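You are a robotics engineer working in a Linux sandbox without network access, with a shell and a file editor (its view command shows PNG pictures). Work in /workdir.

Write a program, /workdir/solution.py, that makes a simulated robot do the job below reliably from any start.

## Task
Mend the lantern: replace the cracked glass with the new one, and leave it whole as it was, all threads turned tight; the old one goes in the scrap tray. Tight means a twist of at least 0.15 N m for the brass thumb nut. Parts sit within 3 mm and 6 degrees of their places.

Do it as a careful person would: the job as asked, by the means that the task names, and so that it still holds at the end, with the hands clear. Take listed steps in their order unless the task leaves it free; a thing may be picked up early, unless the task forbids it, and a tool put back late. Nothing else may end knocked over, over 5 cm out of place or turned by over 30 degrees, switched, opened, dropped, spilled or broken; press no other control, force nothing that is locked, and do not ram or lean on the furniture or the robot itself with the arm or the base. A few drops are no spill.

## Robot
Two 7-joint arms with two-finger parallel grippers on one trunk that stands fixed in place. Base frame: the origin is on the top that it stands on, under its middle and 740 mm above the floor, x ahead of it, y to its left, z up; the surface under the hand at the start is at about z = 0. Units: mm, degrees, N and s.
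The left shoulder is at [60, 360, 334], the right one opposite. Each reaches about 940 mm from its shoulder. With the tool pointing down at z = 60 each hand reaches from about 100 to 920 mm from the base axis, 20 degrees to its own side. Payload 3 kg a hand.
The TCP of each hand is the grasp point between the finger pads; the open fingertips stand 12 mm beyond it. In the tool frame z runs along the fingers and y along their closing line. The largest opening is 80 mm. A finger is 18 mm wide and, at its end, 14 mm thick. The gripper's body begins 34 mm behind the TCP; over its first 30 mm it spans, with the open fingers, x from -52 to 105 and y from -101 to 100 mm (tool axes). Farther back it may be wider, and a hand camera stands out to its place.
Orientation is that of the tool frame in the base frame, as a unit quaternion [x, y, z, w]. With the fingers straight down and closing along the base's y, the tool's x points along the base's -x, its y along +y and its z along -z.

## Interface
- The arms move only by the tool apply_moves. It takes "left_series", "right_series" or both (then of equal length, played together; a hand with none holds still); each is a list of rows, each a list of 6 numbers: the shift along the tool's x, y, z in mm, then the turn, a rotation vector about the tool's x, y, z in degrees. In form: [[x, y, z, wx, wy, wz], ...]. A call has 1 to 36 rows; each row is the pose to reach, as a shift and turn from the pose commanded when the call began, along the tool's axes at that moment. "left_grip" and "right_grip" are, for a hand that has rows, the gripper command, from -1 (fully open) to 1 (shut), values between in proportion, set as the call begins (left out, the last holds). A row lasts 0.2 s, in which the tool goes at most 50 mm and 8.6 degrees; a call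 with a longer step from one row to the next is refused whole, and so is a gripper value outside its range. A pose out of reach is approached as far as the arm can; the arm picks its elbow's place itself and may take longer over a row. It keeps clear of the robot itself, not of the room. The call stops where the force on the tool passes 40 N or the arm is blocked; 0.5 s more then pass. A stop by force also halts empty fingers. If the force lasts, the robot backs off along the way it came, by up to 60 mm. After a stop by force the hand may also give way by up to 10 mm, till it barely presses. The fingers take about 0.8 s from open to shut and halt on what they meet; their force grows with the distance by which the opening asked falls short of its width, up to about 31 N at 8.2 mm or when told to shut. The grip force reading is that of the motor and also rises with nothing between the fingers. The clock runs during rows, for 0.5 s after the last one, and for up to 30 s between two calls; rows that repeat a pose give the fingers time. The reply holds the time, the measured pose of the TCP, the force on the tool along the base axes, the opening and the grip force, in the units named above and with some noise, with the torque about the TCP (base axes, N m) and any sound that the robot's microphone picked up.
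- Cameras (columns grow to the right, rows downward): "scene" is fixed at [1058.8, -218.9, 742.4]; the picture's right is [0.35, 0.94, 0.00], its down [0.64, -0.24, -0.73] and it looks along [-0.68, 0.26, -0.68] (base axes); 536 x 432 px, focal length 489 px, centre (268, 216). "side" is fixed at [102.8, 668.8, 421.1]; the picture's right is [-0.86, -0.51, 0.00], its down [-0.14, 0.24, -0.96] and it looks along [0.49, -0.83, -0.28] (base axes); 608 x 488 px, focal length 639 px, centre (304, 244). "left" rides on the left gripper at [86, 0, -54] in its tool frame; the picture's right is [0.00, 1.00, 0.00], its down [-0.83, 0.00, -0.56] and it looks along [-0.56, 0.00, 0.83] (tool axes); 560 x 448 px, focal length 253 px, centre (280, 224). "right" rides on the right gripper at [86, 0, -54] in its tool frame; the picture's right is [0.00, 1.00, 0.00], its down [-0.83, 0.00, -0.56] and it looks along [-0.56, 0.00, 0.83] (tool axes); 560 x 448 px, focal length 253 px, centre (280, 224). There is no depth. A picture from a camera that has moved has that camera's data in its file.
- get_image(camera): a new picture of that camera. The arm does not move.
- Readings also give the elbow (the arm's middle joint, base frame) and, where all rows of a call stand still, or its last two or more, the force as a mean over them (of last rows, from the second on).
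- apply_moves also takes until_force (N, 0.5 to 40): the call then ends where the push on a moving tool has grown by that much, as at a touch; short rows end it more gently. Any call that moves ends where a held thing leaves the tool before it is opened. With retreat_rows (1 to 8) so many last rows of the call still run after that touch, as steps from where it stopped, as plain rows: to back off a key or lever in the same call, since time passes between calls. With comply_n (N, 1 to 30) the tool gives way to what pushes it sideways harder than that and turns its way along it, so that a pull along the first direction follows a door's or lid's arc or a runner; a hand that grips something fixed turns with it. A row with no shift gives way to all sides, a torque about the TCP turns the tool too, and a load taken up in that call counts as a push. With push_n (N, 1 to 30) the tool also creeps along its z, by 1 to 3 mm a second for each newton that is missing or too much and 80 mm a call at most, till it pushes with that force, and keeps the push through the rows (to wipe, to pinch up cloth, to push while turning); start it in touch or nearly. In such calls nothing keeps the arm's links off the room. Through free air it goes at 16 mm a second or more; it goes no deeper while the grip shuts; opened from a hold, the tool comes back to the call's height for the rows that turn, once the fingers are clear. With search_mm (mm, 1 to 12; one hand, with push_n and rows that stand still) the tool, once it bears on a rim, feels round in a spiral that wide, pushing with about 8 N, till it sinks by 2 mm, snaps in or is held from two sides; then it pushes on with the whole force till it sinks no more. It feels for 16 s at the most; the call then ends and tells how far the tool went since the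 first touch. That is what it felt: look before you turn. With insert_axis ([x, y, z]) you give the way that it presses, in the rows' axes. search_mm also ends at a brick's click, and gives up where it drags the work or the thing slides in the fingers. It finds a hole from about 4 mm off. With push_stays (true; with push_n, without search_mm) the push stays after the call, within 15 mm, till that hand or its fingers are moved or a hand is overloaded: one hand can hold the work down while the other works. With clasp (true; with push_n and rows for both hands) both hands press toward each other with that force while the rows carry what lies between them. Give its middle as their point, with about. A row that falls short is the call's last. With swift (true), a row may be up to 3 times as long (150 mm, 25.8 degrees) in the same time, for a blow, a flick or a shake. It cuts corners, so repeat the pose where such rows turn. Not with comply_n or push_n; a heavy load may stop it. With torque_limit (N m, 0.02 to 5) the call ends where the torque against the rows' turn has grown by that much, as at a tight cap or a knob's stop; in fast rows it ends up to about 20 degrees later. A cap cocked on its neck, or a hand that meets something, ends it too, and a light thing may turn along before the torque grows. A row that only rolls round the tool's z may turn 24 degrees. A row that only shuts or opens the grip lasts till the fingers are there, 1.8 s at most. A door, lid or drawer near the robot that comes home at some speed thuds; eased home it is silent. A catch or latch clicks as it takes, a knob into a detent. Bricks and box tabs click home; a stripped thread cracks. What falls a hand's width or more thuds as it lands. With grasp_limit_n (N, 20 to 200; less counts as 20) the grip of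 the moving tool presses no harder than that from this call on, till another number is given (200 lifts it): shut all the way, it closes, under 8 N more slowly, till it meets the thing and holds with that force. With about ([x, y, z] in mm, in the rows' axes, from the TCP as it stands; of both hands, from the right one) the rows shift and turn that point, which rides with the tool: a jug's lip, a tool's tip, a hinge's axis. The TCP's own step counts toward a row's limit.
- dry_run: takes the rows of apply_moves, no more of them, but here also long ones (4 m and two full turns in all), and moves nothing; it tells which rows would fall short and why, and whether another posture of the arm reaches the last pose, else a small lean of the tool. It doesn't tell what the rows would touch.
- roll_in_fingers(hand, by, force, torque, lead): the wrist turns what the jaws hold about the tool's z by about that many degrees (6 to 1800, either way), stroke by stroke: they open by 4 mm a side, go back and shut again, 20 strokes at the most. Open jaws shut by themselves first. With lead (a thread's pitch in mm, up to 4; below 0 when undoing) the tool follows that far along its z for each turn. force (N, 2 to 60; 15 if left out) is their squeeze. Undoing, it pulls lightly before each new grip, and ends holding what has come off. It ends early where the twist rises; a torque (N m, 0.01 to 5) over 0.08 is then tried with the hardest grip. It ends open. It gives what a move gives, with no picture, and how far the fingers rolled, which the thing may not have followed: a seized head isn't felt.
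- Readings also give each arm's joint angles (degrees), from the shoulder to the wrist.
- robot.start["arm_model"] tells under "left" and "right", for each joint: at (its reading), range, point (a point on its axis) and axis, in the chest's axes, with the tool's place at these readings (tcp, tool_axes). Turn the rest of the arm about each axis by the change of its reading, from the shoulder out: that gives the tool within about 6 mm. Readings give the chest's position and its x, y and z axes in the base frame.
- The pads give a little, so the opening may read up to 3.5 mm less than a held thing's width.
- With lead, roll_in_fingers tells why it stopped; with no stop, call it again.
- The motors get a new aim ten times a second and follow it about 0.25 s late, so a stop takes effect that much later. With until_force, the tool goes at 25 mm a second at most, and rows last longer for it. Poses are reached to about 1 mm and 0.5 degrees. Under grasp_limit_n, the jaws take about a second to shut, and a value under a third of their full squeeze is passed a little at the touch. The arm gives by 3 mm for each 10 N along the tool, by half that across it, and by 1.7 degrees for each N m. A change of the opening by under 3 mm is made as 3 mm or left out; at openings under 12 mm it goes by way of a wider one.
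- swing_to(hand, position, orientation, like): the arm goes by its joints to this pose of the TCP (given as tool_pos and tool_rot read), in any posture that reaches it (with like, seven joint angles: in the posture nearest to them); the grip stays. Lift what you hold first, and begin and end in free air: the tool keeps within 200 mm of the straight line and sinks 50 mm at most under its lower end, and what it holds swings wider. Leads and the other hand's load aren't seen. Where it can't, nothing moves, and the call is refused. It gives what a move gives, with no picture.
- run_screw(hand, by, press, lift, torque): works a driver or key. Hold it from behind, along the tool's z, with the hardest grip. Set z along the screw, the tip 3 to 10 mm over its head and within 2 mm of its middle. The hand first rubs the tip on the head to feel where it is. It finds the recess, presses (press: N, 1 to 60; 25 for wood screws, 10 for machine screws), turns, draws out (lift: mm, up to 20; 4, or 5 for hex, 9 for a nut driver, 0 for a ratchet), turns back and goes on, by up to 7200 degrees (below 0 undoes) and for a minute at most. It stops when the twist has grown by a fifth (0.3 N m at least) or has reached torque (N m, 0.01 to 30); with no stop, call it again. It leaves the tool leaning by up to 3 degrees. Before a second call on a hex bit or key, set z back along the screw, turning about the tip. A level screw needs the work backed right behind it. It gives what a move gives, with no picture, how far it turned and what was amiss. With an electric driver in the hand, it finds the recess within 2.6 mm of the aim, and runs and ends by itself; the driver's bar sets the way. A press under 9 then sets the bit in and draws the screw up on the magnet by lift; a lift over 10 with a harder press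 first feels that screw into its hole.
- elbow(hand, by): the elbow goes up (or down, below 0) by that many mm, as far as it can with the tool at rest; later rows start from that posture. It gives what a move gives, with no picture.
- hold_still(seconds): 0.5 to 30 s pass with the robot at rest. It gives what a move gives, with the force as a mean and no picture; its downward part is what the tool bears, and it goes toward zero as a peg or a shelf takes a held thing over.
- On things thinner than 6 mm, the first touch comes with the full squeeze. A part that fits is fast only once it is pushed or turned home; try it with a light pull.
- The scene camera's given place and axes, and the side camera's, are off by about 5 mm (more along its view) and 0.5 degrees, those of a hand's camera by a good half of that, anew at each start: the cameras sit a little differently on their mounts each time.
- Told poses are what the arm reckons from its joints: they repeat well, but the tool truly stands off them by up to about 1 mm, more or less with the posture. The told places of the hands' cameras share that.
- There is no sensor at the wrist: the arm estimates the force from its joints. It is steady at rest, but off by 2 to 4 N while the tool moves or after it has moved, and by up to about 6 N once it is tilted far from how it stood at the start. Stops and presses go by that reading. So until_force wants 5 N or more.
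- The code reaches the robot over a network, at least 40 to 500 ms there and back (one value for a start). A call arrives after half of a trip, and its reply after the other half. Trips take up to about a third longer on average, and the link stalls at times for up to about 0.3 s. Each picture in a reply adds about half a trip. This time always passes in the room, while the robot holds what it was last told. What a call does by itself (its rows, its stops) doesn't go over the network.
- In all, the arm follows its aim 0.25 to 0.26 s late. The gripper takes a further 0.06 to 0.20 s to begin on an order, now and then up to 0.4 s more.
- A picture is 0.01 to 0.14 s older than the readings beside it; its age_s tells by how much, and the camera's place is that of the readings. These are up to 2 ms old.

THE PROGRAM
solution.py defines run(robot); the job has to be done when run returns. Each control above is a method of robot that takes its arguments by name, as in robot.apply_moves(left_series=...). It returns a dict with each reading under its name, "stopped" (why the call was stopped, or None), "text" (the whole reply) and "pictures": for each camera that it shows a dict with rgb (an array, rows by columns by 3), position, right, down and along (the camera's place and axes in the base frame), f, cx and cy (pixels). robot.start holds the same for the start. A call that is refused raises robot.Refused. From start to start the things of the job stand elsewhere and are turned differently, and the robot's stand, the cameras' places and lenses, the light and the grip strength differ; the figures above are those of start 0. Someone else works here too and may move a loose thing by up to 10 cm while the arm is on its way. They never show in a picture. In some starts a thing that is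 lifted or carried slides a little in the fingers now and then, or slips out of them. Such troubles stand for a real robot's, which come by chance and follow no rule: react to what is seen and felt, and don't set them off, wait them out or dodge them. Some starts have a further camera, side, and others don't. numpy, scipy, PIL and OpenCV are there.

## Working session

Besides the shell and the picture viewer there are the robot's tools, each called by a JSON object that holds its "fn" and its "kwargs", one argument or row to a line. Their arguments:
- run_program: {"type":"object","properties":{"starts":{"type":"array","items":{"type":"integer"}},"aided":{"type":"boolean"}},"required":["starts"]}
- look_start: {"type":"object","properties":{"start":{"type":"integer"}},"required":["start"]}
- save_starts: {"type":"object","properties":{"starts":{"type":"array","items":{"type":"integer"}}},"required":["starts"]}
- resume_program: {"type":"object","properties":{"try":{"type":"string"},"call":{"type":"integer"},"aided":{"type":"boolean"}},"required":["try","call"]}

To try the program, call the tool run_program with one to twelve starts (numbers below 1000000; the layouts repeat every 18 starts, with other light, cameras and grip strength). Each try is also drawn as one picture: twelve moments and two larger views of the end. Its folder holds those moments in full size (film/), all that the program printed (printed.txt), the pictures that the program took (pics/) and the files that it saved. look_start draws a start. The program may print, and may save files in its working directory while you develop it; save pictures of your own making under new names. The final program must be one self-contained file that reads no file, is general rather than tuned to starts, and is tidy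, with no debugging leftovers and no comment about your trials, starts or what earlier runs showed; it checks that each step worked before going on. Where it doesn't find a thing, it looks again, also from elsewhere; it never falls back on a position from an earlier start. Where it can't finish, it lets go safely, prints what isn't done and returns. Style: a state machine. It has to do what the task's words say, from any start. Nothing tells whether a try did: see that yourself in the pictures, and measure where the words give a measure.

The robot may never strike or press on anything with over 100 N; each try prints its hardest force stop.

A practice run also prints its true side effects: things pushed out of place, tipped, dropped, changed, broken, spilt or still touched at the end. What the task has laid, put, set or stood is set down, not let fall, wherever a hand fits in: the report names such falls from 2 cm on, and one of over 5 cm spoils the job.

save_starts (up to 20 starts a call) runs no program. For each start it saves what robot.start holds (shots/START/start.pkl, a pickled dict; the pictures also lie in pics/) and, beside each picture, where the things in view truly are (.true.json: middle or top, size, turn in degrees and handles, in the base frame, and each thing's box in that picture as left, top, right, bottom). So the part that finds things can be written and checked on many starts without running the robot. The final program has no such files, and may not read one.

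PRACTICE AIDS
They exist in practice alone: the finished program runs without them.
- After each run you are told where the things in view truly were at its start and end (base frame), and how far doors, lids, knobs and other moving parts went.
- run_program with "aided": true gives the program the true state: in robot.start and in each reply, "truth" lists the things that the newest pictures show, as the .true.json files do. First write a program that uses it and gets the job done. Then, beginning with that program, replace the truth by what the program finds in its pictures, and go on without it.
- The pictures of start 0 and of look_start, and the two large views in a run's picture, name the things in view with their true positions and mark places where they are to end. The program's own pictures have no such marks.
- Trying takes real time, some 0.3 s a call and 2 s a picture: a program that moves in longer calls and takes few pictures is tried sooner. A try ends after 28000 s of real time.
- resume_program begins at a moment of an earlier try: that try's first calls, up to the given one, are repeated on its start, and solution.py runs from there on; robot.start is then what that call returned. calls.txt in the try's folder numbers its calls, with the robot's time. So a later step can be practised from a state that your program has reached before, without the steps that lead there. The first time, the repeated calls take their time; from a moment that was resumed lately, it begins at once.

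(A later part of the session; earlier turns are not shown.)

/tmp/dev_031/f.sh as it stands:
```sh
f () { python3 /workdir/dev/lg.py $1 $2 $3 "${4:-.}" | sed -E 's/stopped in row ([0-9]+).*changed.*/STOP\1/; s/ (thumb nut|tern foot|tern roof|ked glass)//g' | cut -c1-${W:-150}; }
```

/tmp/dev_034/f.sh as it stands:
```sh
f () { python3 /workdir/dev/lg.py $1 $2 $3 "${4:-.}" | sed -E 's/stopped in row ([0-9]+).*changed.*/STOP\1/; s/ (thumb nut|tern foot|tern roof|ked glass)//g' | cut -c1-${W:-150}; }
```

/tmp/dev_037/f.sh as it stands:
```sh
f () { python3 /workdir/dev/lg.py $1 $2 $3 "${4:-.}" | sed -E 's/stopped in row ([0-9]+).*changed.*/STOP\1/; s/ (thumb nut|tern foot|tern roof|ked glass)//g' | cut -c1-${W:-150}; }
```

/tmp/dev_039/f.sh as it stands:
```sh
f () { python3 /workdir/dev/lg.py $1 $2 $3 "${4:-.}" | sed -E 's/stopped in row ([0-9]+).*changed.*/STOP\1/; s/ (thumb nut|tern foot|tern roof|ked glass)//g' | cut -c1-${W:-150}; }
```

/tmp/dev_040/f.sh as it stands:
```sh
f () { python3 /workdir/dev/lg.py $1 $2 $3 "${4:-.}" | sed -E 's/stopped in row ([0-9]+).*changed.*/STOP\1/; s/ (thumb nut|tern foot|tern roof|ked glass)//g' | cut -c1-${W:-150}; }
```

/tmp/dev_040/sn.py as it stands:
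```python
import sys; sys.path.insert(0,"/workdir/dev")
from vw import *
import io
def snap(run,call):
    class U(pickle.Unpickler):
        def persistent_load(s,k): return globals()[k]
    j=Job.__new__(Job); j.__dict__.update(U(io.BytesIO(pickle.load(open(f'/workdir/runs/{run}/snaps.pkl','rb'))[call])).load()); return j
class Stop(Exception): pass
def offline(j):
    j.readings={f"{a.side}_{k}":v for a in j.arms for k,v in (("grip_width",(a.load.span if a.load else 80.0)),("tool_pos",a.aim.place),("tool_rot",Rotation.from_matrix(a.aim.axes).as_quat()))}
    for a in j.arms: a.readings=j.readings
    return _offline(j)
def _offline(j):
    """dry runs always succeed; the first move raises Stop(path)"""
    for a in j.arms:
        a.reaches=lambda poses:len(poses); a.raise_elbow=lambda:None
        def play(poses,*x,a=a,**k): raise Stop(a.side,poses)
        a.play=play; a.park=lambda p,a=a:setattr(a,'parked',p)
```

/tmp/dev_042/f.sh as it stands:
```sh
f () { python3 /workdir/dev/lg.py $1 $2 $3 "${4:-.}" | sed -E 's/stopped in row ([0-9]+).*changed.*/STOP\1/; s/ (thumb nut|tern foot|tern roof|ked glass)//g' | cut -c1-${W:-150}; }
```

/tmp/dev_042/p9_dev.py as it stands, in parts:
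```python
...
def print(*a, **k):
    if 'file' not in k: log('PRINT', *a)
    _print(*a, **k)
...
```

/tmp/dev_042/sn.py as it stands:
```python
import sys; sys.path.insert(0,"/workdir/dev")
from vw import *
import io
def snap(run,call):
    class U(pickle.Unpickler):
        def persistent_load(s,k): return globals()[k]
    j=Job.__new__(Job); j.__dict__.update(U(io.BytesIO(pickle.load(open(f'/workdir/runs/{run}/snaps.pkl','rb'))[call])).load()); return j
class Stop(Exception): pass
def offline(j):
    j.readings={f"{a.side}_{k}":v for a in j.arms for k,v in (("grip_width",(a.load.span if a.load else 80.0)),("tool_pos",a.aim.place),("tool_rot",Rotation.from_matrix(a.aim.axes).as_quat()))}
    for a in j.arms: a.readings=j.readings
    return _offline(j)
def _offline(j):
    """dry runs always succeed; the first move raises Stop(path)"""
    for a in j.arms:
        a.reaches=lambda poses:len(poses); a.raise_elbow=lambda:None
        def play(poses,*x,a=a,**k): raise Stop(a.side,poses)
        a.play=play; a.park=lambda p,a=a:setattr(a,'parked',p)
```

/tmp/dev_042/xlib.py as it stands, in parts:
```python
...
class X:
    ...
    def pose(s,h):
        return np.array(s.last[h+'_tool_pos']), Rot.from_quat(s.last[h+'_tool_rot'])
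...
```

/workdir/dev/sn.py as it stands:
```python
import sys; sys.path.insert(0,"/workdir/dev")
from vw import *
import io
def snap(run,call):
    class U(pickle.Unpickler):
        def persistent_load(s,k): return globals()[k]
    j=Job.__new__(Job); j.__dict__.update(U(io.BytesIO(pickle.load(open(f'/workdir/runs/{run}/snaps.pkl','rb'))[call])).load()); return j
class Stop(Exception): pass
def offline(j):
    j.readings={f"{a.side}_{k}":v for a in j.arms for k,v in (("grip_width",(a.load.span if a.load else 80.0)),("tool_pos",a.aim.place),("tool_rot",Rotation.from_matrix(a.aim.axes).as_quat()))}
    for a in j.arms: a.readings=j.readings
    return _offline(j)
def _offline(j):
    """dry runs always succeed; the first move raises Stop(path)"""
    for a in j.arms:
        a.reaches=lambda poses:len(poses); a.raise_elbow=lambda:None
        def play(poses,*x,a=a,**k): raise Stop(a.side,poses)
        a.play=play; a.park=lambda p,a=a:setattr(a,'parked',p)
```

```bash
cd /workdir; . dev/f.sh; grep -E "STATE|PRINT|RANGE" runs/043_start205/dev.txt | sed -E 's/ dry .*//' | cut -c1-130 | sed -n 12,60p
```

```text
[425 t616.3] STATE PICK_UP cracked glass
[451 t655.4] STATE SCRAP cracked glass
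[461 t678.8] STATE PICK_UP new glass
[480 t710.4] STATE SEAT_GLASS new glass
[652 t801.2] PRINT SEAT_GLASS: the right arm did not get there: stopped in row 26 (right hand): the force on the tool passed its l
[654 t802.9] STATE SEAT_GLASS new glass
[658 t805.6] PRINT SEAT_GLASS: the right arm did not get there: stopped in row 5 (right hand): the force on the tool passed its li
[660 t807.3] STATE SEAT_GLASS new glass
[664 t810.4] PRINT SEAT_GLASS: the right arm did not get there: stopped in row 6 (right hand): the force on the tool passed its li
[666 t814.9] STATE SEAT_GLASS new glass
[670 t817.8] PRINT SEAT_GLASS: the right arm did not get there: stopped in row 5 (right hand): the force on the tool passed its li
[672 t820.7] STATE SEAT_GLASS new glass
[676 t823.9] PRINT SEAT_GLASS: the right arm did not get there: stopped in row 7 (right hand): the force on the tool passed its li
[678 t826.8] STATE SEAT_GLASS new glass
[683 t833.5] PRINT SEAT_GLASS: the new glass has slid in the fingers
[686 t836.3] STATE PUT_ASIDE new glass
[698 t860.6] PRINT PUT_ASIDE: the new glass does not stand where it should
[700 t862.6] STATE SEARCH new glass
[785 t931.5] PRINT PARK: the left arm cannot rise
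[831 t931.5] PRINT PARK: the left arm cannot rise
[877 t931.5] PRINT PARK: the left arm cannot rise
[923 t931.5] PRINT PARK: the left arm cannot rise
[969 t931.5] PRINT PARK: the left arm cannot rise
[1015 t931.5] PRINT PARK: the left arm cannot rise
[1061 t931.5] PRINT PARK: the left arm cannot rise
[1107 t931.5] PRINT PARK: the left arm cannot rise
[1153 t931.5] PRINT PARK: the left arm cannot rise
[1199 t931.5] PRINT PARK: the left arm cannot rise
[1245 t931.5] PRINT PARK: the left arm cannot rise
[1291 t931.5] PRINT PARK: the left arm cannot rise
[1337 t931.5] PRINT PARK: the left arm cannot rise
[1383 t931.5] PRINT PARK: the left arm cannot rise
[1439 t1192.5] PRINT SEARCH: the new glass is not in sight
[1441 t1195.5] STATE SEARCH new glass
[2000 t1520.0] PRINT noted new glass ASTRAY [300.1 450.2  75.5] tilt 54 axis 116 glass [371.0, 131.0, 34.0] y29.0 t90 | ked glass 
[2000 t1520.0] STATE PICK_UP new glass
[2000 t1520.0] PRINT PICK_UP: the right arm finds no way
[2002 t1523.7] STATE SEARCH new glass
[2144 t1651.4] PRINT PARK: the right arm cannot rise
[2185 t1651.4] PRINT PARK: the right arm cannot rise
[2226 t1651.4] PRINT PARK: the right arm cannot rise
[2267 t1651.4] PRINT PARK: the right arm cannot rise
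[2341 t1758.2] PRINT noted new glass ASTRAY [309.2 453.8  77.8] tilt 55 axis 120 glass [371.0, 131.0, 34.0] y29.0 t90 | ked glass 
[2341 t1758.2] STATE PICK_UP new glass
[2341 t1758.2] PRINT PICK_UP: the right arm finds no way
[2343 t1762.0] STATE SEARCH new glass
[2483 t1872.8] PRINT PARK: the right arm cannot rise
[2524 t1872.8] PRINT PARK: the right arm cannot rise
[2565 t1872.8] PRINT PARK: the right arm cannot rise
```

```bash
cd /workdir; . dev/f.sh; for s in 421 187 97 277; do echo == $s; grep -E "STATE|PRINT|RANGE|TWIST" runs/043_start$s/dev.txt | sed -E 's/ dry .*//; s/ t[0-9.]+\]/]/' | cut -c1-70 | awk '/SET_NUT/{f=1} f' | head -42 | tr '\n' ';'; echo; done
```

```text
== 421
[698] STATE SET_NUT nut;[702] RANGE [12. 82.] [209. 277. 137.];[715] STATE TIGHTEN nut;[717] RANGE [12. 82.] [209. 277. 137.];[823] TWIST 0.02;[974] PRINT TIGHTEN: the nut does not get tight;[977] STATE STEP_AWAY nut;[995] PRINT STEP_AWAY: the right arm finds no way;[998] STATE STEP_AWAY nut;[1026] STATE TIGHTEN nut;[1038] RANGE [18. 78.] [216. 268. 132.];[1075] TWIST 0.29;[1075] PRINT A nut is tight: it bore 0.29 N m.;[1079] STATE PICK_UP nut;[1091] STATE SET_NUT nut;[1094] RANGE [-173. -103.] [297. 342. 137.];[1109] STATE TIGHTEN nut;[1111] RANGE [-172. -102.] [296. 342. 137.];[1129] TWIST 0.0;[1243] TWIST 0.0;[1278] TWIST 0.5;[1278] PRINT A nut is tight: it bore 0.50 N m.;[1282] STATE INSPECT None;[1360] STATE DONE None;[1360] PRINT The lantern is mended, and the cracked glass is in the tr;
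== 187
[737] STATE SET_NUT nut;[741] RANGE [13. 83.] [209. 281. 137.];[756] STATE TIGHTEN nut;[758] RANGE [13. 83.] [210. 281. 137.];[791] TWIST 0.01;[804] TWIST 0.02;[815] TWIST 0.0;[833] TWIST 0.0;[865] TWIST 0.0;[885] TWIST 0.0;[916] TWIST -0.02;[936] TWIST 0.0;[963] TWIST 0.03;[974] TWIST 0.14;[985] TWIST 0.16;[995] TWIST 0.14;[1006] TWIST 0.14;[1017] TWIST 0.14;[1028] TWIST 0.13;[1039] TWIST 0.14;[1044] PRINT TIGHTEN: the nut does not get tight;[1047] STATE STEP_AWAY nut;[1066] PRINT STEP_AWAY: the right arm finds no way;[1069] STATE STEP_AWAY nut;[1098] STATE TIGHTEN nut;[1100] RANGE [12. 82.] [222. 274. 132.];[1115] TWIST 0.16;[1125] TWIST 0.16;[1134] TWIST 0.16;[1145] TWIST 0.16;[1156] TWIST 0.18;[1167] TWIST 0.1;[1177] TWIST 0.14;[1186] TWIST 0.15;[1197] TWIST 0.16;[1207] TWIST 0.15;[1218] TWIST 0.17;[1229] TWIST 0.08;[1240] TWIST 0.15;[1251] TWIST 0.15;[1260] TWIST 0.18;[1271] TWIST 0.21;
== 97
[690] STATE SET_NUT nut;[695] RANGE [11. 81.] [209. 282. 137.];[708] STATE TIGHTEN nut;[710] RANGE [11. 81.] [209. 282. 137.];[780] TWIST 0.02;[1084] PRINT TIGHTEN: the nut does not get tight;[1087] STATE STEP_AWAY nut;[1106] PRINT STEP_AWAY: the right arm finds no way;[1109] STATE STEP_AWAY nut;[1138] STATE TIGHTEN nut;[1150] RANGE [20. 80.] [218. 275. 133.];[1214] TWIST 0.23;[1223] TWIST 0.37;[1230] PRINT A nut is tight: it bore 0.37 N m.;[1234] STATE PICK_UP nut;[1246] STATE SET_NUT nut;[1250] RANGE [-172. -102.] [297. 351. 137.];[1263] STATE TIGHTEN nut;[1265] RANGE [-171. -101.] [297. 350. 137.];[1438] TWIST 0.4;[1438] PRINT A nut is tight: it bore 0.40 N m.;[1442] STATE INSPECT None;[1520] STATE DONE None;[1520] PRINT The lantern is mended, and the cracked glass is in the tr;
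== 277
[688] STATE SET_NUT nut;[691] RANGE [11. 81.] [209. 274. 137.];[704] STATE TIGHTEN nut;[706] RANGE [12. 82.] [210. 274. 137.];[728] TWIST 0.02;[863] TWIST -0.03;[892] TWIST 0.22;[894] PRINT TIGHTEN: the lantern has turned;[897] STATE STEP_AWAY nut;[915] STATE TIGHTEN nut;[942] RANGE [14. 64.] [217. 266. 132.];[955] TWIST 0.36;[955] PRINT A nut is tight: it bore 0.36 N m.;[959] STATE PICK_UP nut;[972] STATE SET_NUT nut;[975] RANGE [-196. -126.] [321. 302. 137.];[990] PRINT SET_NUT: the nut does not go into its place;[992] STATE PUT_ASIDE nut;[1002] STATE PICK_UP nut;[1014] STATE SET_NUT nut;[1017] RANGE [-197. -127.] [322. 301. 137.];[1020] RANGE [-199. -129.] [331. 301. 137.];[1034] STATE TIGHTEN nut;[1036] RANGE [-199. -129.] [331. 301. 137.];[1070] TWIST 0.0;[1100] TWIST 0.0;[1114] TWIST -0.02;[1163] TWIST -0.03;[1208] TWIST 0.02;[1226] TWIST 0.0;[1235] TWIST 0.13;[1246] TWIST 0.22;[1257] TWIST 0.25;[1257] PRINT A nut is tight: it bore 0.25 N m.;[1261] STATE PUT_BACK None;[1278] STATE INSPECT None;[1340] STATE DONE None;[1340] PRINT The lantern is mended, and the cracked glass is in the tr;
```

```bash
cd /workdir; . dev/f.sh; W=190 f 043_start205 478 700 | grep -v "dry r" | head -50; echo; W=170 f 043_start205 480 652 "dry" | awk '{$1="";$2="";print}' | cut -c1-120 | awk 'NR%8==1' | head -22
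```

```text
[478] r 1 G1.0 [ 22.5 198. 96.3] y33.7 tilt0.3 e99 F[0.3, 0.2, 0.7] Tz0.04 w54.6 g33.2 
[479] r 5 {'until_force': 12.0} [ 22.8 197.7 112.3] y33.8 tilt0.3 e95 F[-0.9, 0.0, -0.3] Tz-0.15 w54.6 g33.4 
[480] fit GLASS [77] [ 23. 197.4 16.3] y33.8 t0.1 d[ 0. -0.2 0.3] s0.83 ok glass [23.0, 198.0, 71.0] y-44.0 t0 | [338.0, 511.0, 59.0] y-168.0 t0 
[480] STATE SEAT_GLASS new glass dry 87 real 678 cpu 15 
[642] r 36 [205.5 -90.4 123.9] y33.8 tilt0.2 e-63 F[-0.4, 1.1, 0.4] Tz0.03 w55.7 g33.7 
[643] r 36 [ 391.5 -122.6 236.1] y33.7 tilt0.2 e-45 F[0.1, 0.9, -1.1] Tz-0.11 w55.7 g32.3 
[644] r 9 [ 410.3 -125.5 166.4] y33.7 tilt0.3 e-13 F[-0.5, 1.4, -0.1] Tz0.1 w55.7 g32.9 
[646] l 2 [188.9 945.8 499.6] y77.7 tilt0.1 e1 F[2.1, -0.9, 1.5] Tz-0.21 w75.2 g0.2 
[647] l 0 [546.9 245.2 699.8] y-13.1 tilt0.3 e-3 F[-0.4, 2.4, 1.0] Tz-0.03 w75.2 g0.1 
[651] r 36 [388. 100. 375.9] y-237.7 tilt0.2 e3 F[2.1, 1.0, 1.5] Tz0.1 w54.5 g32.2 
[652] r 36 [360.6 175.9 271.7] y-212.1 tilt5.8 e40 F[-0.8, -3.0, 3.4] Tz0.23 w54.5 g32.0 stopped in row 26 (right hand): the force on the tool passed its limit at 47 N (the readings are from
[652] PRINT SEAT_GLASS: the right arm did not get there: stopped in row 26 (right hand): the force on the tool passed its limit at 47 N (the readings are from after the stop) 
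[654] r 3 {'until_force': 15.0} [361.2 175.5 282. ] y-212.1 tilt5.4 e38 F[-0.2, 0.6, -0.1] Tz0.05 w54.5 g32.8 
[654] STATE SEAT_GLASS new glass dry 253 real 881 cpu 21 
[658] r 24 [361.1 176.4 271.8] y-212.1 tilt5.5 e40 F[0.0, -1.4, 0.3] Tz-0.04 w54.5 g32.1 stopped in row 5 (right hand): the force on the tool passed its limit at 40 N (the readings are from 
[658] PRINT SEAT_GLASS: the right arm did not get there: stopped in row 5 (right hand): the force on the tool passed its limit at 40 N (the readings are from after the stop) 
[660] r 3 {'until_force': 15.0} [360.9 176. 281.2] y-212.1 tilt5.4 e38 F[0.8, 0.1, -0.4] Tz-0.17 w54.5 g32.0 
[660] STATE SEAT_GLASS new glass dry 257 real 887 cpu 22 
[664] r 24 [360.6 178.1 257.3] y-211.9 tilt8.8 e41 F[1.6, -1.4, 2.6] Tz0.01 w54.5 g32.0 stopped in row 6 (right hand): the force on the tool passed its limit at 42 N (the readings are from a
[664] PRINT SEAT_GLASS: the right arm did not get there: stopped in row 6 (right hand): the force on the tool passed its limit at 42 N (the readings are from after the stop) 
[666] r 17 {'until_force': 15.0} [360.7 257.6 268.2] y-211.7 tilt0.6 e59 F[-1.6, 0.1, 3.2] Tz0.03 w54.5 g32.4 
[666] STATE SEAT_GLASS new glass dry 261 real 898 cpu 22 
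[670] r 17 [360.9 264.7 263.6] y-211.5 tilt4.7 e61 F[-0.2, -0.2, 0.9] Tz-0.1 w54.5 g32.3 stopped in row 5 (right hand): the force on the tool passed its limit at 50 N (the readings are from 
[670] PRINT SEAT_GLASS: the right arm did not get there: stopped in row 5 (right hand): the force on the tool passed its limit at 50 N (the readings are from after the stop) 
[672] r 9 {'until_force': 15.0} [360.1 305.2 272.6] y-211.5 tilt4.5 e59 F[0.3, -0.6, 0.8] Tz0.03 w54.5 g32.6 
[672] STATE SEAT_GLASS new glass dry 265 real 906 cpu 23 
[676] r 28 [359.6 316.4 243.2] y-210.8 tilt9.5 e64 F[0.3, -0.7, -1.1] Tz0.03 w54.5 g32.2 stopped in row 7 (right hand): the force on the tool passed its limit at 40 N (the readings are from 
[676] PRINT SEAT_GLASS: the right arm did not get there: stopped in row 7 (right hand): the force on the tool passed its limit at 40 N (the readings are from after the stop) 
[678] r 9 {'until_force': 15.0} [358.8 275.7 254.1] y-210.7 tilt0.2 e61 F[1.6, 0.8, -1.4] Tz0.02 w54.5 g32.0 
[678] STATE SEAT_GLASS new glass dry 269 real 914 cpu 23 
[682] r 24 [248.4 314.7 192. ] y-154.1 tilt0.7 e91 F[3.6, -2.5, 2.5] Tz-0.19 w54.5 g31.8 
[683] fit GLASS [78] [249.5 314.8 96.7] y-154.1 t0.9 d[0.5 0.2 0.6] s0.16 BAD glass [291.0, 336.0, 163.0] y122.0 t64 | [338.0, 511.0, 59.0] y-168.0 t0 
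[683] best_fit 11 of 33 
[683] fit GLASS [78] [205.7 293.5 100.8] y-154.3 t29.4 d[-0.1 -0.2 -1. ] s0.23 BAD glass [291.0, 336.0, 163.0] y122.0 t64 | [338.0, 511.0, 59.0] y-168.0 t0 
[683] PRINT SEAT_GLASS: the new glass has slid in the fingers 
[686] r 3 {'until_force': 15.0} [247.1 315.1 200.7] y-153.8 tilt0.4 e90 F[0.2, 0.4, -0.3] Tz-0.09 w54.5 g32.5 
[686] STATE PUT_ASIDE new glass dry 274 real 926 cpu 24 
[688] r 36 [152. 101.3 122. ] y-255.9 tilt0.5 e36 F[5.3, 3.3, 3.8] Tz0.49 w54.5 g32.5 
[689] r 1 [151.9 101.2 121.8] y-256.0 tilt0.5 e36 F[4.4, 3.2, 2.9] Tz0.41 w54.5 g32.2 
[690] fit GLASS [79] [150.7 105.6 25.4] y-256.0 t1.5 d[-1. 4.4 -0.4] s0.08 BAD glass [165.0, 53.0, 95.0] y21.0 t66 | [338.0, 511.0, 59.0] y-168.0 t0 
[690] best_fit 0 of 33 
[690] fit GLASS [79] [142.4 140.2 39.9] y-256.2 t28.0 d[ 2.3 -7.6 1.1] s0.25 BAD glass [165.0, 53.0, 95.0] y21.0 t66 | [338.0, 511.0, 59.0] y-168.0 t0 
[691] r 2 [151.6 100.8 122. ] y-256.2 tilt0.7 e36 F[3.4, 2.7, 1.8] Tz0.36 w54.5 g32.4 
[692] r 11 {'until_force': 7.0} [151.4 100.9 120.4] y-256.8 tilt0.6 e37 F[1.8, 1.8, 3.0] Tz-0.04 w54.5 g33.1 STOP4
[693] fit GLASS [80] [151.7 97.1 25.5] y-256.8 t1.3 d[ 0.7 -3.8 1.1] s0.13 BAD glass [163.0, 53.0, 94.0] y20.0 t66 | [338.0, 511.0, 59.0] y-168.0 t0 
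[693] best_fit 1 of 33 
[693] fit GLASS [80] [142.2 140.5 35.5] y-256.9 t25.2 d[0. 1.7 2.7] s0.25 BAD glass [163.0, 53.0, 94.0] y20.0 t66 | [338.0, 511.0, 59.0] y-168.0 t0 
[694] r 3 {'until_force': 7.0} [151.2 101.5 117.7] y-256.4 tilt0.3 e39 F[2.5, 2.9, 2.5] Tz0.31 w54.5 g33.0 
[695] r 34 {'until_force': 6.0} [152.9 101.2 104.8] y-256.0 tilt0.5 e45 F[2.9, 4.1, -0.6] Tz0.19 w54.5 g32.0 STOP14
[696] r 1 G-0.8 [153. 101.2 104.4] y-255.7 tilt0.5 e44 F[-0.1, 0.7, 0.1] Tz-0.08 w75.3 g0.1 

  SEAT_GLASS new glass dry 87 real 678 cpu 15
  r 8/36 at [ 56. 225. 197.] y114 roll-24 to [248. 316. 104.] y-110 the other arm
  r 7/36 at [ 38. 237. 214.] y32 roll60 to [248. 316. 104.] y70 the other arm
  r 5/36 at [ 33. 224. 214.] y32 roll60 to [248. 316. 104.] y-154 the other arm
  r 7/36 at [ 38. 237. 214.] y32 roll60 to [248. 316. 104.] y26 the other arm
  r 5/36 at [ 33. 224. 214.] y32 roll60 to [248. 316. 104.] y-122 the other arm
  r 7/36 at [ 38. 237. 214.] y40 roll52 to [248. 316. 104.] y58 the other arm
  r 5/36 at [ 33. 224. 214.] y32 roll60 to [248. 316. 104.] y-142 the other arm
  r 7/36 at [ 38. 237. 214.] y32 roll60 to [248. 316. 104.] y38 the other arm
  r 5/36 at [ 33. 224. 214.] y32 roll60 to [248. 316. 104.] y-132 the other arm
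  r 7/36 at [ 38. 237. 214.] y38 roll54 to [248. 316. 104.] y48 the other arm
  r 8/36 at [ 56. 225. 197.] y114 roll-24 to [248. 316. 114.] y-110 the other arm
  r 7/36 at [ 38. 237. 214.] y32 roll60 to [248. 316. 114.] y70 the other arm
  r 5/36 at [ 33. 224. 214.] y32 roll60 to [248. 316. 114.] y-154 the other arm
  r 7/36 at [ 38. 237. 214.] y32 roll60 to [248. 316. 114.] y26 the other arm
  r 5/36 at [ 33. 224. 214.] y32 roll60 to [248. 316. 114.] y-122 the other arm
  r 7/36 at [ 38. 237. 214.] y40 roll52 to [248. 316. 114.] y58 the other arm
  r 5/36 at [ 33. 224. 214.] y32 roll60 to [248. 316. 114.] y-142 the other arm
  r 7/36 at [ 38. 237. 214.] y32 roll60 to [248. 316. 114.] y38 the other arm
  r 5/36 at [ 33. 224. 214.] y32 roll60 to [248. 316. 114.] y-132 the other arm
  r 7/36 at [ 38. 237. 214.] y38 roll54 to [248. 316. 114.] y48 the other arm
```

```bash
cd /workdir; . dev/f.sh; W=150 f 043_start97 708 790 | sed -E "s/\{'right_grip': ([-0-9.]{3})[0-9]*\}/g\1/; s/\{'torque_limit': 0.25\}/TL/; s/tilt[0-9.]+ e-?[0-9]+//" | head -60; W=120 f 043_start97 790 1230 "fit NUT" | awk '{print $1,$7,$8,$9,$10}' | tr '\n' ';'
```

```text
[708] r 6 [208.5 281.8 209. ] y10.6  F[2.1, 0.1, -2.2] Tz0.06 w43.7 g0.0 
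[708] STATE TIGHTEN nut dry 270 real 920 cpu 22 
[710] r 4 G0.05 [208.9 282.8 211.5] y11.4  F[1.3, 0.1, -2.2] Tz0.03 w37.5 g0.2 
[710] RANGE [11. 81.] [209. 282. 137.] 
[711] fit LANTERN [90] [246.8 321.8 0. ] y-133.9 t0.0 d[ 0.1 -0.3 0. ] s0.92 ok [247.0, 322.0, 71.0] y-134.0 t0 
[712] r 4 [207.7 281.7 176.9] y11.4  F[0.6, -0.5, -0.5] Tz0.31 w37.5 g0.1 
[713] r 2 [208.9 282.5 175.9] y11.4  F[0.5, -0.2, -0.5] Tz0.28 w37.5 g0.0 
[714] r 2 [208.9 282.5 177.1] y11.4  F[1.0, -0.8, -0.7] Tz0.27 w37.5 g0.2 
[715] fit LANTERN [91] [246.9 321.9 0. ] y-133.9 t0.0 d[0.1 0. 0. ] s0.97 ok [247.0, 322.0, 71.0] y-134.0 t0 
[716] r 4 [209.1 282.2 176.9] y81.8  F[1.3, 0.4, -1.3] Tz0.21 w37.5 g0.0 
[717] fit NUT [91, 92] [208.5 282.1 137.5] y-133.9 t0.0 d[-0.2 -0.1 0.5] s0.97 ok [357.0, -98.0, 6.0] y98.0 t0 | [209.0, 282.0, 143.0] y-148.0 t0 
[718] r 2 [208.2 281.7 165.6] y81.1  F[1.6, 0.3, -0.9] Tz0.18 w37.5 g0.0 
[719] r 2 [208.3 282.6 165.7] y81.2  F[0.5, 0.9, 0.1] Tz0.12 w37.5 g0.2 
[720] r 2 [208.4 281.9 165.4] y81.7  F[1.0, 0.2, -0.7] Tz0.12 w37.5 g0.0 
[721] r 5 {'until_force': 7.0} [208. 282.2 150.9] y81.7  F[-0.8, 0.7, -0.4] Tz0.19 w37.5 g0.1 
[722] r 1 G1.0 [208.4 282.1 150.9] y81.7  F[-0.3, 0.2, -0.6] Tz0.19 w23.9 g34.2 
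[723] r 9 TL [208.5 281.9 150.8] y11.4  F[1.6, -1.2, -1.0] Tz0.28 w23.9 g33.6 
[724] r 4 G0.19 [208.2 281.7 150.8] y82.1  F[0.6, 1.5, -0.3] Tz0.23 w31.9 g0.0 
[725] r 1 G1.0 [208.4 281.7 151. ] y81.6  F[-0.6, 1.4, -0.5] Tz0.22 w23.2 g33.8 
[726] r 9 TL [208.4 281.8 150.8] y11.3  F[-0.5, -0.2, -0.3] Tz0.09 w22.6 g34.1 
[727] r 4 G0.19 [208.3 281.4 151.1] y81.8  F[0.4, -1.4, -1.1] Tz0.22 w32.5 g0.1 
[728] r 1 G1.0 [208.2 281.4 151.1] y81.5  F[1.2, -1.3, -0.6] Tz0.27 w24.2 g33.8 
[729] r 9 TL [208. 281.7 150.8] y11.5  F[0.4, 0.4, 0.3] Tz0.25 w24.2 g33.6 
[730] r 4 G0.19 [208.4 281.5 150.6] y81.8  F[0.9, 0.1, -0.1] Tz0.12 w32.2 g0.0 
[731] r 1 G1.0 [208.5 282.3 151.6] y81.6  F[2.1, 1.9, -0.5] Tz0.16 w22.6 g33.7 
[732] r 9 TL [209.1 281.8 151.2] y11.4  F[1.0, -1.3, 1.4] Tz0.17 w22.6 g33.7 
[733] r 1 G0.19 [208.3 281.9 151.1] y11.8  F[-0.7, 0.2, -0.1] Tz0.2 w32.5 g0.0 
[734] fit LANTERN [93] [246.9 321.8 0. ] y-133.9 t0.0 d[0.3 0.2 0. ] s0.87 ok [247.0, 322.0, 71.0] y-134.0 t0 
[735] r 4 [208.3 281.7 150.8] y81.7  F[0.5, 0.0, -1.5] Tz0.21 w32.5 g0.0 
[736] fit NUT [93, 94] [208. 281.9 137. ] y-134.0 t0.0 d[-0.4 -0.2 -0. ] s0.99 ok [357.0, -98.0, 6.0] y98.0 t0 | [209.0, 282.0, 143.0] y-55.0 t0 
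[737] r 2 [208.3 281.7 152.1] y81.0  F[0.4, -1.1, -2.8] Tz0.22 w32.5 g0.1 
[738] r 2 [207.7 281.9 151.4] y81.6  F[0.2, -0.8, -1.6] Tz0.21 w32.5 g0.0 
[739] r 2 [208.1 282.1 150.8] y81.2  F[-0.3, 0.2, -1.9] Tz0.14 w32.5 g0.1 
[740] r 1 G1.0 [208.3 282.1 151. ] y81.2  F[0.5, 0.2, -1.9] Tz0.14 w24.2 g33.6 
[741] r 9 TL [208.6 281.9 150.7] y11.4  F[3.1, -0.6, -0.6] Tz0.11 w24.2 g33.8 
[742] r 4 G0.19 [208.1 282.1 151. ] y81.2  F[0.7, -0.5, -0.8] Tz0.15 w32.2 g0.0 
[743] r 1 G1.0 [208.1 282.1 151.1] y81.2  F[1.5, -1.0, -0.8] Tz0.17 w22.6 g33.9 
[744] r 9 TL [208.3 281.9 150.9] y11.4  F[3.9, -1.6, -1.9] Tz0.24 w22.6 g33.9 
[745] r 4 G0.19 [207.5 283. 151.1] y81.6  F[-0.3, 0.3, -0.7] Tz0.24 w32.5 g0.1 
[746] r 1 G1.0 [207.9 282.8 150.9] y81.4  F[1.2, 0.8, -0.5] Tz0.29 w24.2 g33.1 
[747] r 9 TL [208.5 281.9 150.8] y11.1  F[4.8, 0.1, -0.1] Tz0.17 w24.2 g33.7 
[748] r 4 G0.19 [207.3 282.2 151.6] y81.9  F[1.3, -0.2, -1.3] Tz0.21 w32.2 g0.1 
[749] r 1 G1.0 [207.6 282.1 151.3] y81.6  F[2.2, 0.2, -1.8] Tz0.24 w22.6 g33.6 
[750] r 9 TL [207.7 282. 151.1] y11.4  F[2.3, 0.7, -1.1] Tz0.13 w22.6 g33.5 
[751] r 1 G0.19 [207.7 282. 151.1] y11.4  F[2.1, 0.8, -1.4] Tz0.12 w32.5 g0.1 
[752] fit LANTERN [95] [246.3 321.7 0. ] y-134.0 t0.0 d[-0. 0.3 0. ] s0.91 ok [247.0, 322.0, 71.0] y-134.0 t0 
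[753] r 4 [207.6 282.2 151.5] y81.6  F[0.1, -0.2, -0.6] Tz0.08 w32.5 g0.1 
[754] fit NUT [95, 96] [207.4 282.2 135.9] y-133.8 t0.0 d[-0.6 0.4 -1. ] s0.99 ok [357.0, -98.0, 6.0] y98.0 t0 | [208.0, 282.0, 142.0] y35.0 t0 
[755] r 2 [207.4 282.7 151.6] y81.4  F[0.9, -0.3, -0.4] Tz0.11 w32.5 g0.1 
[756] r 2 [207.2 281.4 151.5] y81.4  F[1.0, 0.3, -0.2] Tz0.09 w32.5 g0.1 
[757] r 2 [207.8 282.4 151.5] y81.4  F[1.1, 0.1, -0.5] Tz0.1 w32.5 g0.1 
[758] r 1 G1.0 [207.8 282.4 151.6] y81.4  F[1.8, -0.2, -0.2] Tz0.12 w24.2 g33.5 
[759] r 9 TL [208.3 281.9 151.3] y11.1  F[3.8, -1.3, -0.5] Tz0.16 w24.2 g33.6 
[760] r 4 G0.19 [208.4 282.7 151.4] y81.3  F[-0.5, 0.0, -1.1] Tz0.26 w32.2 g0.0 
[761] r 1 G1.0 [207.8 282.4 151. ] y81.1  F[-1.1, -0.5, -0.4] Tz0.33 w22.6 g34.3 
[762] r 9 TL [208.4 282. 150.8] y11.0  F[4.4, -2.4, 0.6] Tz0.09 w22.6 g34.0 
[763] r 4 G0.19 [207.9 282. 151.5] y81.6  F[-0.1, 1.1, -2.0] Tz0.2 w32.5 g0.1 
[764] r 1 G1.0 [207.5 282. 151.5] y81.2  F[-0.9, 1.0, -1.6] Tz0.2 w24.2 g33.8 
[765] r 9 TL [207.8 281.8 151.2] y11.3  F[-0.1, -0.7, -1.1] Tz0.16 w24.2 g34.0 
[766] r 4 G0.19 [207.7 283.1 151.4] y81.6  F[1.1, -0.1, -1.6] Tz0.3 w32.2 g0.1 
[802] 281.8 135.2] y-134.5 t0.0;[820] 282.1 134.1] y-134.5 t0.0;[838] 281.5 134.6] y-135.1 t0.0;[854] 281.8 133.7] y-134.3 t0.0;[872] 281.6 133.6] y-134.5 t0.0;[889] 281.3 133.9] y-134.3 t0.0;[907] 281.4 133. ] y-134.9;[923] 281.2 133.1] y-134.4 t0.0;[941] 281.6 132.9] y-134.1 t0.0;[959] 281.3 133.1] y-134.7 t0.0;[977] 281. 133.3] y-134.9 t0.0;[995] 281.4 133.2] y-134.7 t0.0;[1013] 281.2 133. ] y-135.2;[1029] 281.1 133. ] y-134.9;[1045] 281.3 132.9] y-134.6 t0.0;[1063] 280.9 133. ] y-134.7;[1081] 281. 132.9] y-134.8 t0.0;[1157] 274.5 132.4] y-135.4 t0.0;[1167] 274.7 132.4] y-134.8 t0.0;[1176] 274.5 132.1] y-134.9 t0.0;[1184] 274.4 132.1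] y-134.8 t0.0;[1193] 274.6 131.7] y-134.8 t0.0;[1201] 274.4 131.7] y-134.7 t0.0;[1209] 274.4 131.8] y-134.8 t0.0;[1218] 273.8 132. ] y-134.9;[1227] 275. 131.6] y-135.3 t0.0;
```

```bash
cd /workdir; . dev/f.sh; for s in 97 421; do grep -E "fit NUT" runs/043_start$s/dev.txt | awk -F'[][ ]+' '{c=$2} c>730 && c<1235' | sed -E 's/^\[([0-9]+) .*\] \[ *([-0-9.]+) +([-0-9.]+) +([-0-9.]+) *\] y.*thumb nut \[2[0-9.]+, 2[0-9.]+, ([0-9.]+)\] y([-0-9.]+) t([0-9]+).*/\1 z\4 T\5 y\6/' | cut -c1-40 | tr '\n' ';'; echo; echo; done;  W=150 f 043_start97 960 982 | sed -E "s/\{'torque_limit': 0.25\}/TL/; s/tilt[0-9.]+ e-?[0-9]+//"
```

```text
736 z137. T143.0 y-55.0;754 z135.9 T142.0 y35.0;772 z135.1 T141.0 y124.0;784 z135.1 T141.0 y22.0;802 z135.2 T141.0 y5.0;820 z134.1 T140.0 y100.0;838 z134.6 T140.0 y74.0;854 z133.7 T139.0 y170.0;872 z133.6 T139.0 y139.0;889 z133.9 T139.0 y139.0;907 z133. T138.0 y-125.0;923 z133.1 T138.0 y-130.0;941 z132.9 T138.0 y-131.0;959 z133.1 T138.0 y-126.0;977 z133.3 T138.0 y-130.0;995 z133.2 T138.0 y-129.0;1013 z133. T138.0 y-163.0;1029 z133. T138.0 y-175.0;1045 z132.9 T138.0 y-175.0;1063 z133. T138.0 y-174.0;1081 z132.9 T138.0 y-174.0;1157 z132.4 T138.0 y-173.0;1167 z132.4 T138.0 y134.0;1176 z132.1 T138.0 y74.0;1184 z132.1 T138.0 y14.0;1193 z131.7 T138.0 y-46.0;1201 z131.7 T138.0 y-106.0;1209 z131.8 T137.0 y-157.0;1218 z132. T137.0 y-159.0;1227 z131.6 T137.0 y-166.0;

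741 z136.6 T143.0 y-82.0;759 z135.9 T142.0 y8.0;775 z135.3 T141.0 y98.0;793 z134.4 T140.0 y-172.0;810 z133.6 T140.0 y-81.0;827 z133.5 T139.0 y117.0;845 z132.8 T139.0 y68.0;863 z132.2 T138.0 y146.0;872 z132.4 T138.0 y139.0;881 z132.4 T138.0 y130.0;888 z132.1 T138.0 y121.0;896 z132.2 T138.0 y113.0;905 z132.3 T138.0 y104.0;914 z131.9 T138.0 y96.0;921 z132.3 T138.0 y89.0;928 z132.2 T138.0 y81.0;937 z132.2 T138.0 y74.0;946 z132.2 T138.0 y68.0;955 z132.2 T138.0 y62.0;964 z132. T138.0 y56.0;973 z131.8 T138.0 y55.0;1043 z131.9 T138.0 y56.0;1053 z132.1 T138.0 y-4.0;1060 z131.7 T138.0 y-64.0;1069 z131.6 T138.0 y-124.0;1082 z0. T137.0 y179.0;1087 z0. T137.0 y179.0;1091 z15.2 T137.0 y179.0;1102 z161.9 T137.0 y179.0;1107 z137.6 T137.0 y179.0;1118 z137.6 T137.0 y179.0;1133 z137.4 T137.0 y179.0;1151 z136.4 T137.0 y179.0;1167 z135.5 T137.0 y179.0;1184 z134.9 T137.0 y179.0;1200 z134.5 T137.0 y179.0;1218 z133.5 T137.0 y179.0;

[960] r 2 [206. 280.7 152.1] y81.6  F[1.2, 0.0, -0.1] Tz0.19 w32.2 g0.2 
[961] r 2 [205.3 281.5 151.4] y81.6  F[2.1, 0.1, -0.6] Tz0.28 w32.2 g0.0 
[962] r 2 [206.4 281.3 151.2] y81.1  F[1.6, -0.2, -0.8] Tz0.28 w32.2 g0.0 
[963] r 1 G1.0 [206.2 281.4 151.2] y81.1  F[1.3, -0.5, -1.0] Tz0.3 w22.3 g34.2 
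[964] r 9 TL [206.2 281.4 151.2] y74.0  F[0.8, -1.5, -2.0] Tz0.28 w22.3 g34.2 ['right hand out of reach, approached as
[965] r 2 G0.19 [206.1 281.5 151.2] y80.9  F[0.7, -1.4, -0.9] Tz0.23 w32.2 g0.1 
[966] r 1 G1.0 [206.2 281.4 151.2] y80.9  F[0.8, -1.2, -0.5] Tz0.26 w22.3 g33.6 
[967] r 9 TL [206.2 281.4 151.1] y74.0  F[1.9, 1.9, -0.7] Tz0.22 w22.3 g33.7 ['right hand out of reach, approached as 
[968] r 2 G0.19 [205.9 281.7 151.3] y81.4  F[2.0, 0.7, -1.8] Tz0.18 w32.2 g0.1 
[969] r 1 G1.0 [206. 281.6 151.3] y81.2  F[3.1, 0.1, -1.3] Tz0.2 w22.3 g34.0 
[970] r 9 TL [206.1 281.7 151.3] y73.6  F[1.4, 1.3, -1.2] Tz0.16 w22.3 g34.1 ['right hand out of reach, approached as 
[971] r 2 G0.19 [205.9 281.4 151.3] y81.4  F[0.2, 0.1, -0.9] Tz0.2 w32.2 g0.1 
[972] r 1 G1.0 [206.1 281.5 151.2] y81.2  F[0.2, 0.0, -0.9] Tz0.17 w22.3 g33.4 
[973] r 9 TL [206.1 281.4 151.2] y73.6  F[0.1, 1.7, 0.0] Tz0.25 w22.3 g33.9 ['right hand out of reach, approached as f
[974] r 1 G0.19 [206.1 281.4 151.1] y73.6  F[0.0, 1.9, -0.1] Tz0.23 w32.2 g0.0 
[975] fit LANTERN [121] [245.3 320.9 0. ] y-134.7 t0.0 d[0.7 0.5 0. ] s0.83 ok [246.0, 320.0, 71.0] y-135.0 t0 
[976] r 2 [206.1 281.5 151.2] y81.4  F[1.7, 1.9, 0.0] Tz0.23 w32.2 g0.0 
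[977] fit NUT [121, 122] [205.8 281. 133.3] y-134.9 t0.0 d[-0.1 -0.3 0.2] s0.98 ok [357.0, -98.0, 6.0] y98.0 t0 | [207.0, 281.0, 138.0] y-130.0 t0 
[978] r 2 [206.1 281.5 151.1] y81.2  F[1.7, 1.8, 0.0] Tz0.22 w32.2 g0.1 
[979] r 2 [205.7 280.5 152.4] y81.2  F[0.6, 0.7, -1.5] Tz0.15 w32.2 g0.1 
[980] r 2 [205.8 280.6 151.4] y81.3  F[1.7, 0.5, -1.8] Tz0.16 w32.2 g0.1 
[981] r 1 G1.0 [206. 280.5 151.4] y81.6  F[2.0, 0.2, -1.1] Tz0.12 w23.2 g33.9 
[982] r 9 TL [206. 280.9 151.4] y74.3  F[2.7, 0.4, -1.2] Tz0.18 w22.3 g33.8 ['right hand out of reach, approached as f
```

```bash
cd /workdir; grep -E "^ *(645|646|647|651|652|658)\b" runs/043_start205/calls.txt | cut -c1-420; python3 - <<'EOF'
import sys; sys.path.insert(0,"/workdir/dev")
from sn import *
j=snap('043_start205',654); print(j.leaflet.place,j.leaflet.yaw,j.lantern.place,j.new.held.place,j.new.held.tilt,[ (p.name,p.where.name,p.pose and p.pose.place) for p in j.parts])
EOF
. dev/f.sh; W=170 f 043_start205 425 480 | grep -v -E "dry|fit" | cut -c1-100;  W=170 f 043_start205 640 652 dry;  W=170 f 043_start97 1084 1125 | awk 'NR<9 || NR>20' | cut -c1-130
```

```text
645 781.3 s dry_run
646 782.5 s apply_moves
647 785.9 s swing_to
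651 795.3 s apply_moves
652 801.2 s apply_moves
658 805.6 s apply_moves
[465.5 163.5   0. ] -148.75 [247.8 316.1   0. ] [-0.3 -0.6 96. ] 179.622793181471 [('nut', 'TABLE', array([ 271.4, -117. ,    0. ])), ('nut', 'TABLE', array([201.6, -41.1,   0. ])), ('roof', 'TABLE', array([ 419.1, -127.1,    0. ])), ('cracked glass', 'TRAY', array([337.8, 511.4,   4. ])), ('new glass', 'HAND', array([ 22.5, 198.1,   0. ]))]
[427] r 7 [368. 268.5 380. ] y88.1 tilt0.1 e32 F[-0.3, -0.2, 2.4] Tz-0.02 w75.3 g0.1 
[428] r 0 [ 475.2 -249.5 399.6] y14.7 tilt0.1 e-27 F[0.8, -0.1, 0.1] Tz0.16 w75.3 g0.0 
[430] l 25 G-1.0 [411.6 255.6 220. ] y53.4 tilt0.3 e28 F[0.2, 0.2, 2.2] Tz-0.12 w80.0 g0.0 
[433] l 12 G-1.0 [411.6 255.5 219.7] y-16.4 tilt0.2 e2 F[2.6, 0.4, 0.1] Tz0.0 w80.0 g0.1 
[436] l 12 G-1.0 [411.8 255.8 219.6] y-86.3 tilt0.2 e-22 F[1.0, 1.3, -0.9] Tz-0.19 w80.0 g0.1 
[439] l 8 G-1.0 [368.5 268.5 171.5] y-76.5 tilt0.1 e-18 F[0.7, 0.2, 3.2] Tz-0.14 w80.0 g0.1 
[441] l 2 [367.2 269.5 172.6] y-76.4 tilt0.1 e-18 F[1.7, 0.6, 3.3] Tz-0.03 w80.0 g0.1 
[442] l 2 [367.5 269.5 171.5] y-76.4 tilt0.1 e-18 F[0.9, -0.2, 2.6] Tz0.01 w80.0 g0.0 
[443] l 2 [368. 269.6 172. ] y-76.9 tilt0.4 e-19 F[0.3, -0.4, 0.8] Tz-0.13 w80.0 g0.0 
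[444] l 16 {'until_force': 7.0} [368.1 269.6 97.4] y-76.9 tilt0.4 e-5 F[2.4, -0.4, -1.2] Tz-0.12 w80
[446] l 2 [366.9 269.8 96.3] y-76.4 tilt0.5 e-6 F[1.6, -0.8, -1.1] Tz-0.13 w80.0 g0.0 
[447] l 2 [367.9 269.7 97.3] y-76.4 tilt0.1 e-5 F[1.1, -1.3, -1.4] Tz-0.09 w80.0 g0.0 
[448] l 2 [367. 269.7 97.2] y-76.4 tilt0.1 e-6 F[0.9, -0.6, -1.4] Tz-0.11 w80.0 g0.0 
[449] l 1 G1.0 [367. 269.7 97.3] y-76.4 tilt0.1 e-6 F[1.3, 0.0, -1.4] Tz-0.12 w55.5 g32.6 
[450] l 5 {'until_force': 12.0} [366.8 270.3 112.7] y-76.4 tilt0.1 e-10 F[-0.3, 0.4, 0.2] Tz-0.07 w5
[453] l 32 [333.2 517.9 165.2] y5.8 tilt0.5 e-37 F[0.1, -0.7, -0.3] Tz-0.15 w55.2 g32.3 
[456] l 2 [336.5 510.6 164.6] y5.8 tilt0.5 e-35 F[1.1, 0.8, 0.2] Tz-0.07 w55.2 g31.4 
[457] l 26 {'until_force': 7.0} [336.8 510. 126.6] y5.8 tilt0.5 e-24 F[-1.4, -1.3, -0.3] Tz-0.23 w55
[458] l 15 {'until_force': 6.0} [336.9 510.4 115.2] y5.8 tilt0.5 e-20 F[-0.5, -1.3, 1.4] Tz0.04 w55.
[459] l 1 G-0.8 [336.4 510.4 115.3] y5.8 tilt0.5 e-21 F[-0.5, -1.3, 1.7] Tz-0.03 w75.2 g0.1 
[460] l 8 [335.7 509.7 188.3] y5.8 tilt0.5 e-40 F[-0.7, 0.8, 0.3] Tz-0.13 w75.2 g0.0 
[463] l 7 [335.9 510.1 380. ] y5.8 tilt0.5 e-57 F[0.4, -1.1, 0.4] Tz-0.05 w75.2 g0.1 
[464] l 0 [189. 945.7 499.3] y77.7 tilt0.2 e1 F[1.4, -1.3, 1.1] Tz-0.09 w75.2 g0.0 
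[468] r 36 G-1.0 [ 24.6 198.5 172.5] y33.7 tilt0.2 e78 F[0.1, 0.4, 1.3] Tz0.0 w80.0 g0.0 
[470] r 2 [ 23. 197.3 172.2] y33.7 tilt0.3 e77 F[1.7, 0.8, 0.9] Tz0.11 w80.0 g0.2 
[471] r 2 [ 21.9 197.7 171.8] y33.7 tilt0.2 e77 F[0.7, 1.3, -0.4] Tz0.07 w80.0 g0.2 
[472] r 2 [ 23.2 198.3 171.9] y33.7 tilt0.3 e77 F[-0.3, 1.3, 0.2] Tz0.18 w80.0 g0.0 
[473] r 16 {'until_force': 7.0} [ 23.2 198.1 96.2] y33.8 tilt0.3 e99 F[-0.4, 0.7, 2.1] Tz0.08 w80.0 
[475] r 2 [ 22.4 198.3 97.5] y33.1 tilt0.2 e98 F[0.8, 0.1, 2.8] Tz-0.07 w80.0 g0.0 
[476] r 2 [ 22.4 198.5 97.5] y33.7 tilt0.5 e99 F[1.3, -0.4, 1.6] Tz-0.11 w80.0 g0.1 
[477] r 2 [ 22.5 198.1 96.4] y33.7 tilt0.3 e99 F[0.2, 0.3, 0.6] Tz0.06 w80.0 g0.1 
[478] r 1 G1.0 [ 22.5 198. 96.3] y33.7 tilt0.3 e99 F[0.3, 0.2, 0.7] Tz0.04 w54.6 g33.2 
[479] r 5 {'until_force': 12.0} [ 22.8 197.7 112.3] y33.8 tilt0.3 e95 F[-0.9, 0.0, -0.3] Tz-0.15 w54
[640] dry r 7/36 at [ 38. 237. 214.] y38 roll54 to [248. 316. 114.] y48 the other arm 
[648] dry r 35/36 at [248. 316. 104.] y-110 roll-176 to [248. 316. 104.] y-110 the robot's body 
[649] dry r 35/36 at [248. 316. 104.] y70 roll4 to [248. 316. 104.] y70 the robot's body 
[1084] r 2 [206.3 281.6 151.4] y81.6 tilt0.4 e213 F[2.0, 0.0, -2.4] Tz0.19 w32.2 g0.1 
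[1084] PRINT TIGHTEN: the nut does not get tight 
[1085] r 1 G-0.0 [206.3 281.6 151.3] y81.6 tilt0.4 e213 F[1.9, 0.1, -2.4] Tz0.21 w42.2 g0.1 
[1087] r 4 {'until_force': 15.0} [206.3 281.3 167.9] y81.6 tilt0.4 e211 F[0.6, 0.5, -2.6] Tz0.12 w42.2 g0.0 
[1087] STATE STEP_AWAY nut dry 272 real 1445 cpu 25 
[1088] r 0 {'hand': 'right', 'by': 300.0} [206.5 281.2 168. ] y81.5 tilt0.5 e105 F[2.1, 0.3, -1.1] Tz0.17 w42.2 g0.0 ['right hand 
[1089] dry r 0/15 at [206. 281. 204.] y82 roll-4 to [244. 320. 166.] y135 the other arm 
[1090] dry r 0/18 at [206. 281. 204.] y82 roll-4 to [244. 320. 166.] y135 the other arm 
[1105] dry r 29/34 at [244. 320. 241.] y135 roll-60 to [244. 320. 166.] y135 the other arm 
[1106] dry r 29/34 at [244. 320. 241.] y135 roll-60 to [244. 320. 166.] y135 the other arm 
[1106] PRINT STEP_AWAY: the right arm finds no way 
[1107] r 1 G-0.3 [ 415. -137.1 169.6] y81.5 tilt0.5 e-25 F[0.2, 1.6, -1.4] Tz0.27 w52.4 g0.0 
[1109] r 2 {'until_force': 15.0} [ 415. -137.2 179.8] y81.5 tilt0.5 e-32 F[0.5, 0.9, -1.0] Tz0.29 w52.4 g0.0 
[1109] STATE STEP_AWAY nut dry 288 real 1460 cpu 25 
[1110] dry r 26/31 at [244. 320. 241.] y135 roll-60 to [244. 320. 166.] y135 the other arm 
[1111] dry r 29/34 at [244. 320. 241.] y135 roll-60 to [244. 320. 166.] y135 the other arm 
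[1112] dry r 29/34 at [244. 320. 241.] y135 roll-60 to [244. 320. 166.] y135 the other arm 
[1113] dry r 31/36 at [244. 320. 241.] y135 roll-60 to [244. 320. 166.] y135 the other arm 
[1114] dry r 24/29 at [244. 320. 241.] y135 roll-60 to [244. 320. 166.] y135 the other arm 
[1115] dry r 26/31 at [244. 320. 241.] y135 roll-60 to [244. 320. 166.] y135 the other arm 
[1116] dry r 29/34 at [244. 320. 241.] y135 roll-60 to [244. 320. 166.] y135 the other arm 
[1117] dry r 29/34 at [244. 320. 241.] y135 roll-60 to [244. 320. 166.] y135 the other arm 
[1119] l 2 [336.5 688.9 400.1] y49.8 tilt0.2 e36 F[0.1, -0.4, 1.8] Tz-0.03 w75.0 g0.0 
[1120] l 0 [548. 253.9 699.6] y-11.9 tilt0.2 e-1 F[-1.4, -0.5, -0.1] Tz-0.04 w75.0 g0.1 
[1122] r 29 G0.03 [244.2 319.9 237.9] y-225.2 tilt0.6 e97 F[1.5, 1.0, -1.2] Tz0.29 w38.4 g0.1 
[1123] fit LANTERN [135] [245.5 319.9 0. ] y-135.0 t0.0 d[ 1. -0.2 0. ] s0.94 ok [246.0, 320.0, 71.0] y-135.0 t0 
[1124] r 2 [245.6 320.4 242.1] y-224.6 tilt0.0 e96 F[1.0, 1.2, -1.3] Tz0.32 w38.4 g0.0 
[1125] r 2 [245. 319.7 240.6] y-224.9 tilt0.4 e97 F[1.5, 0.7, -0.8] Tz0.34 w38.4 g0.0 
```

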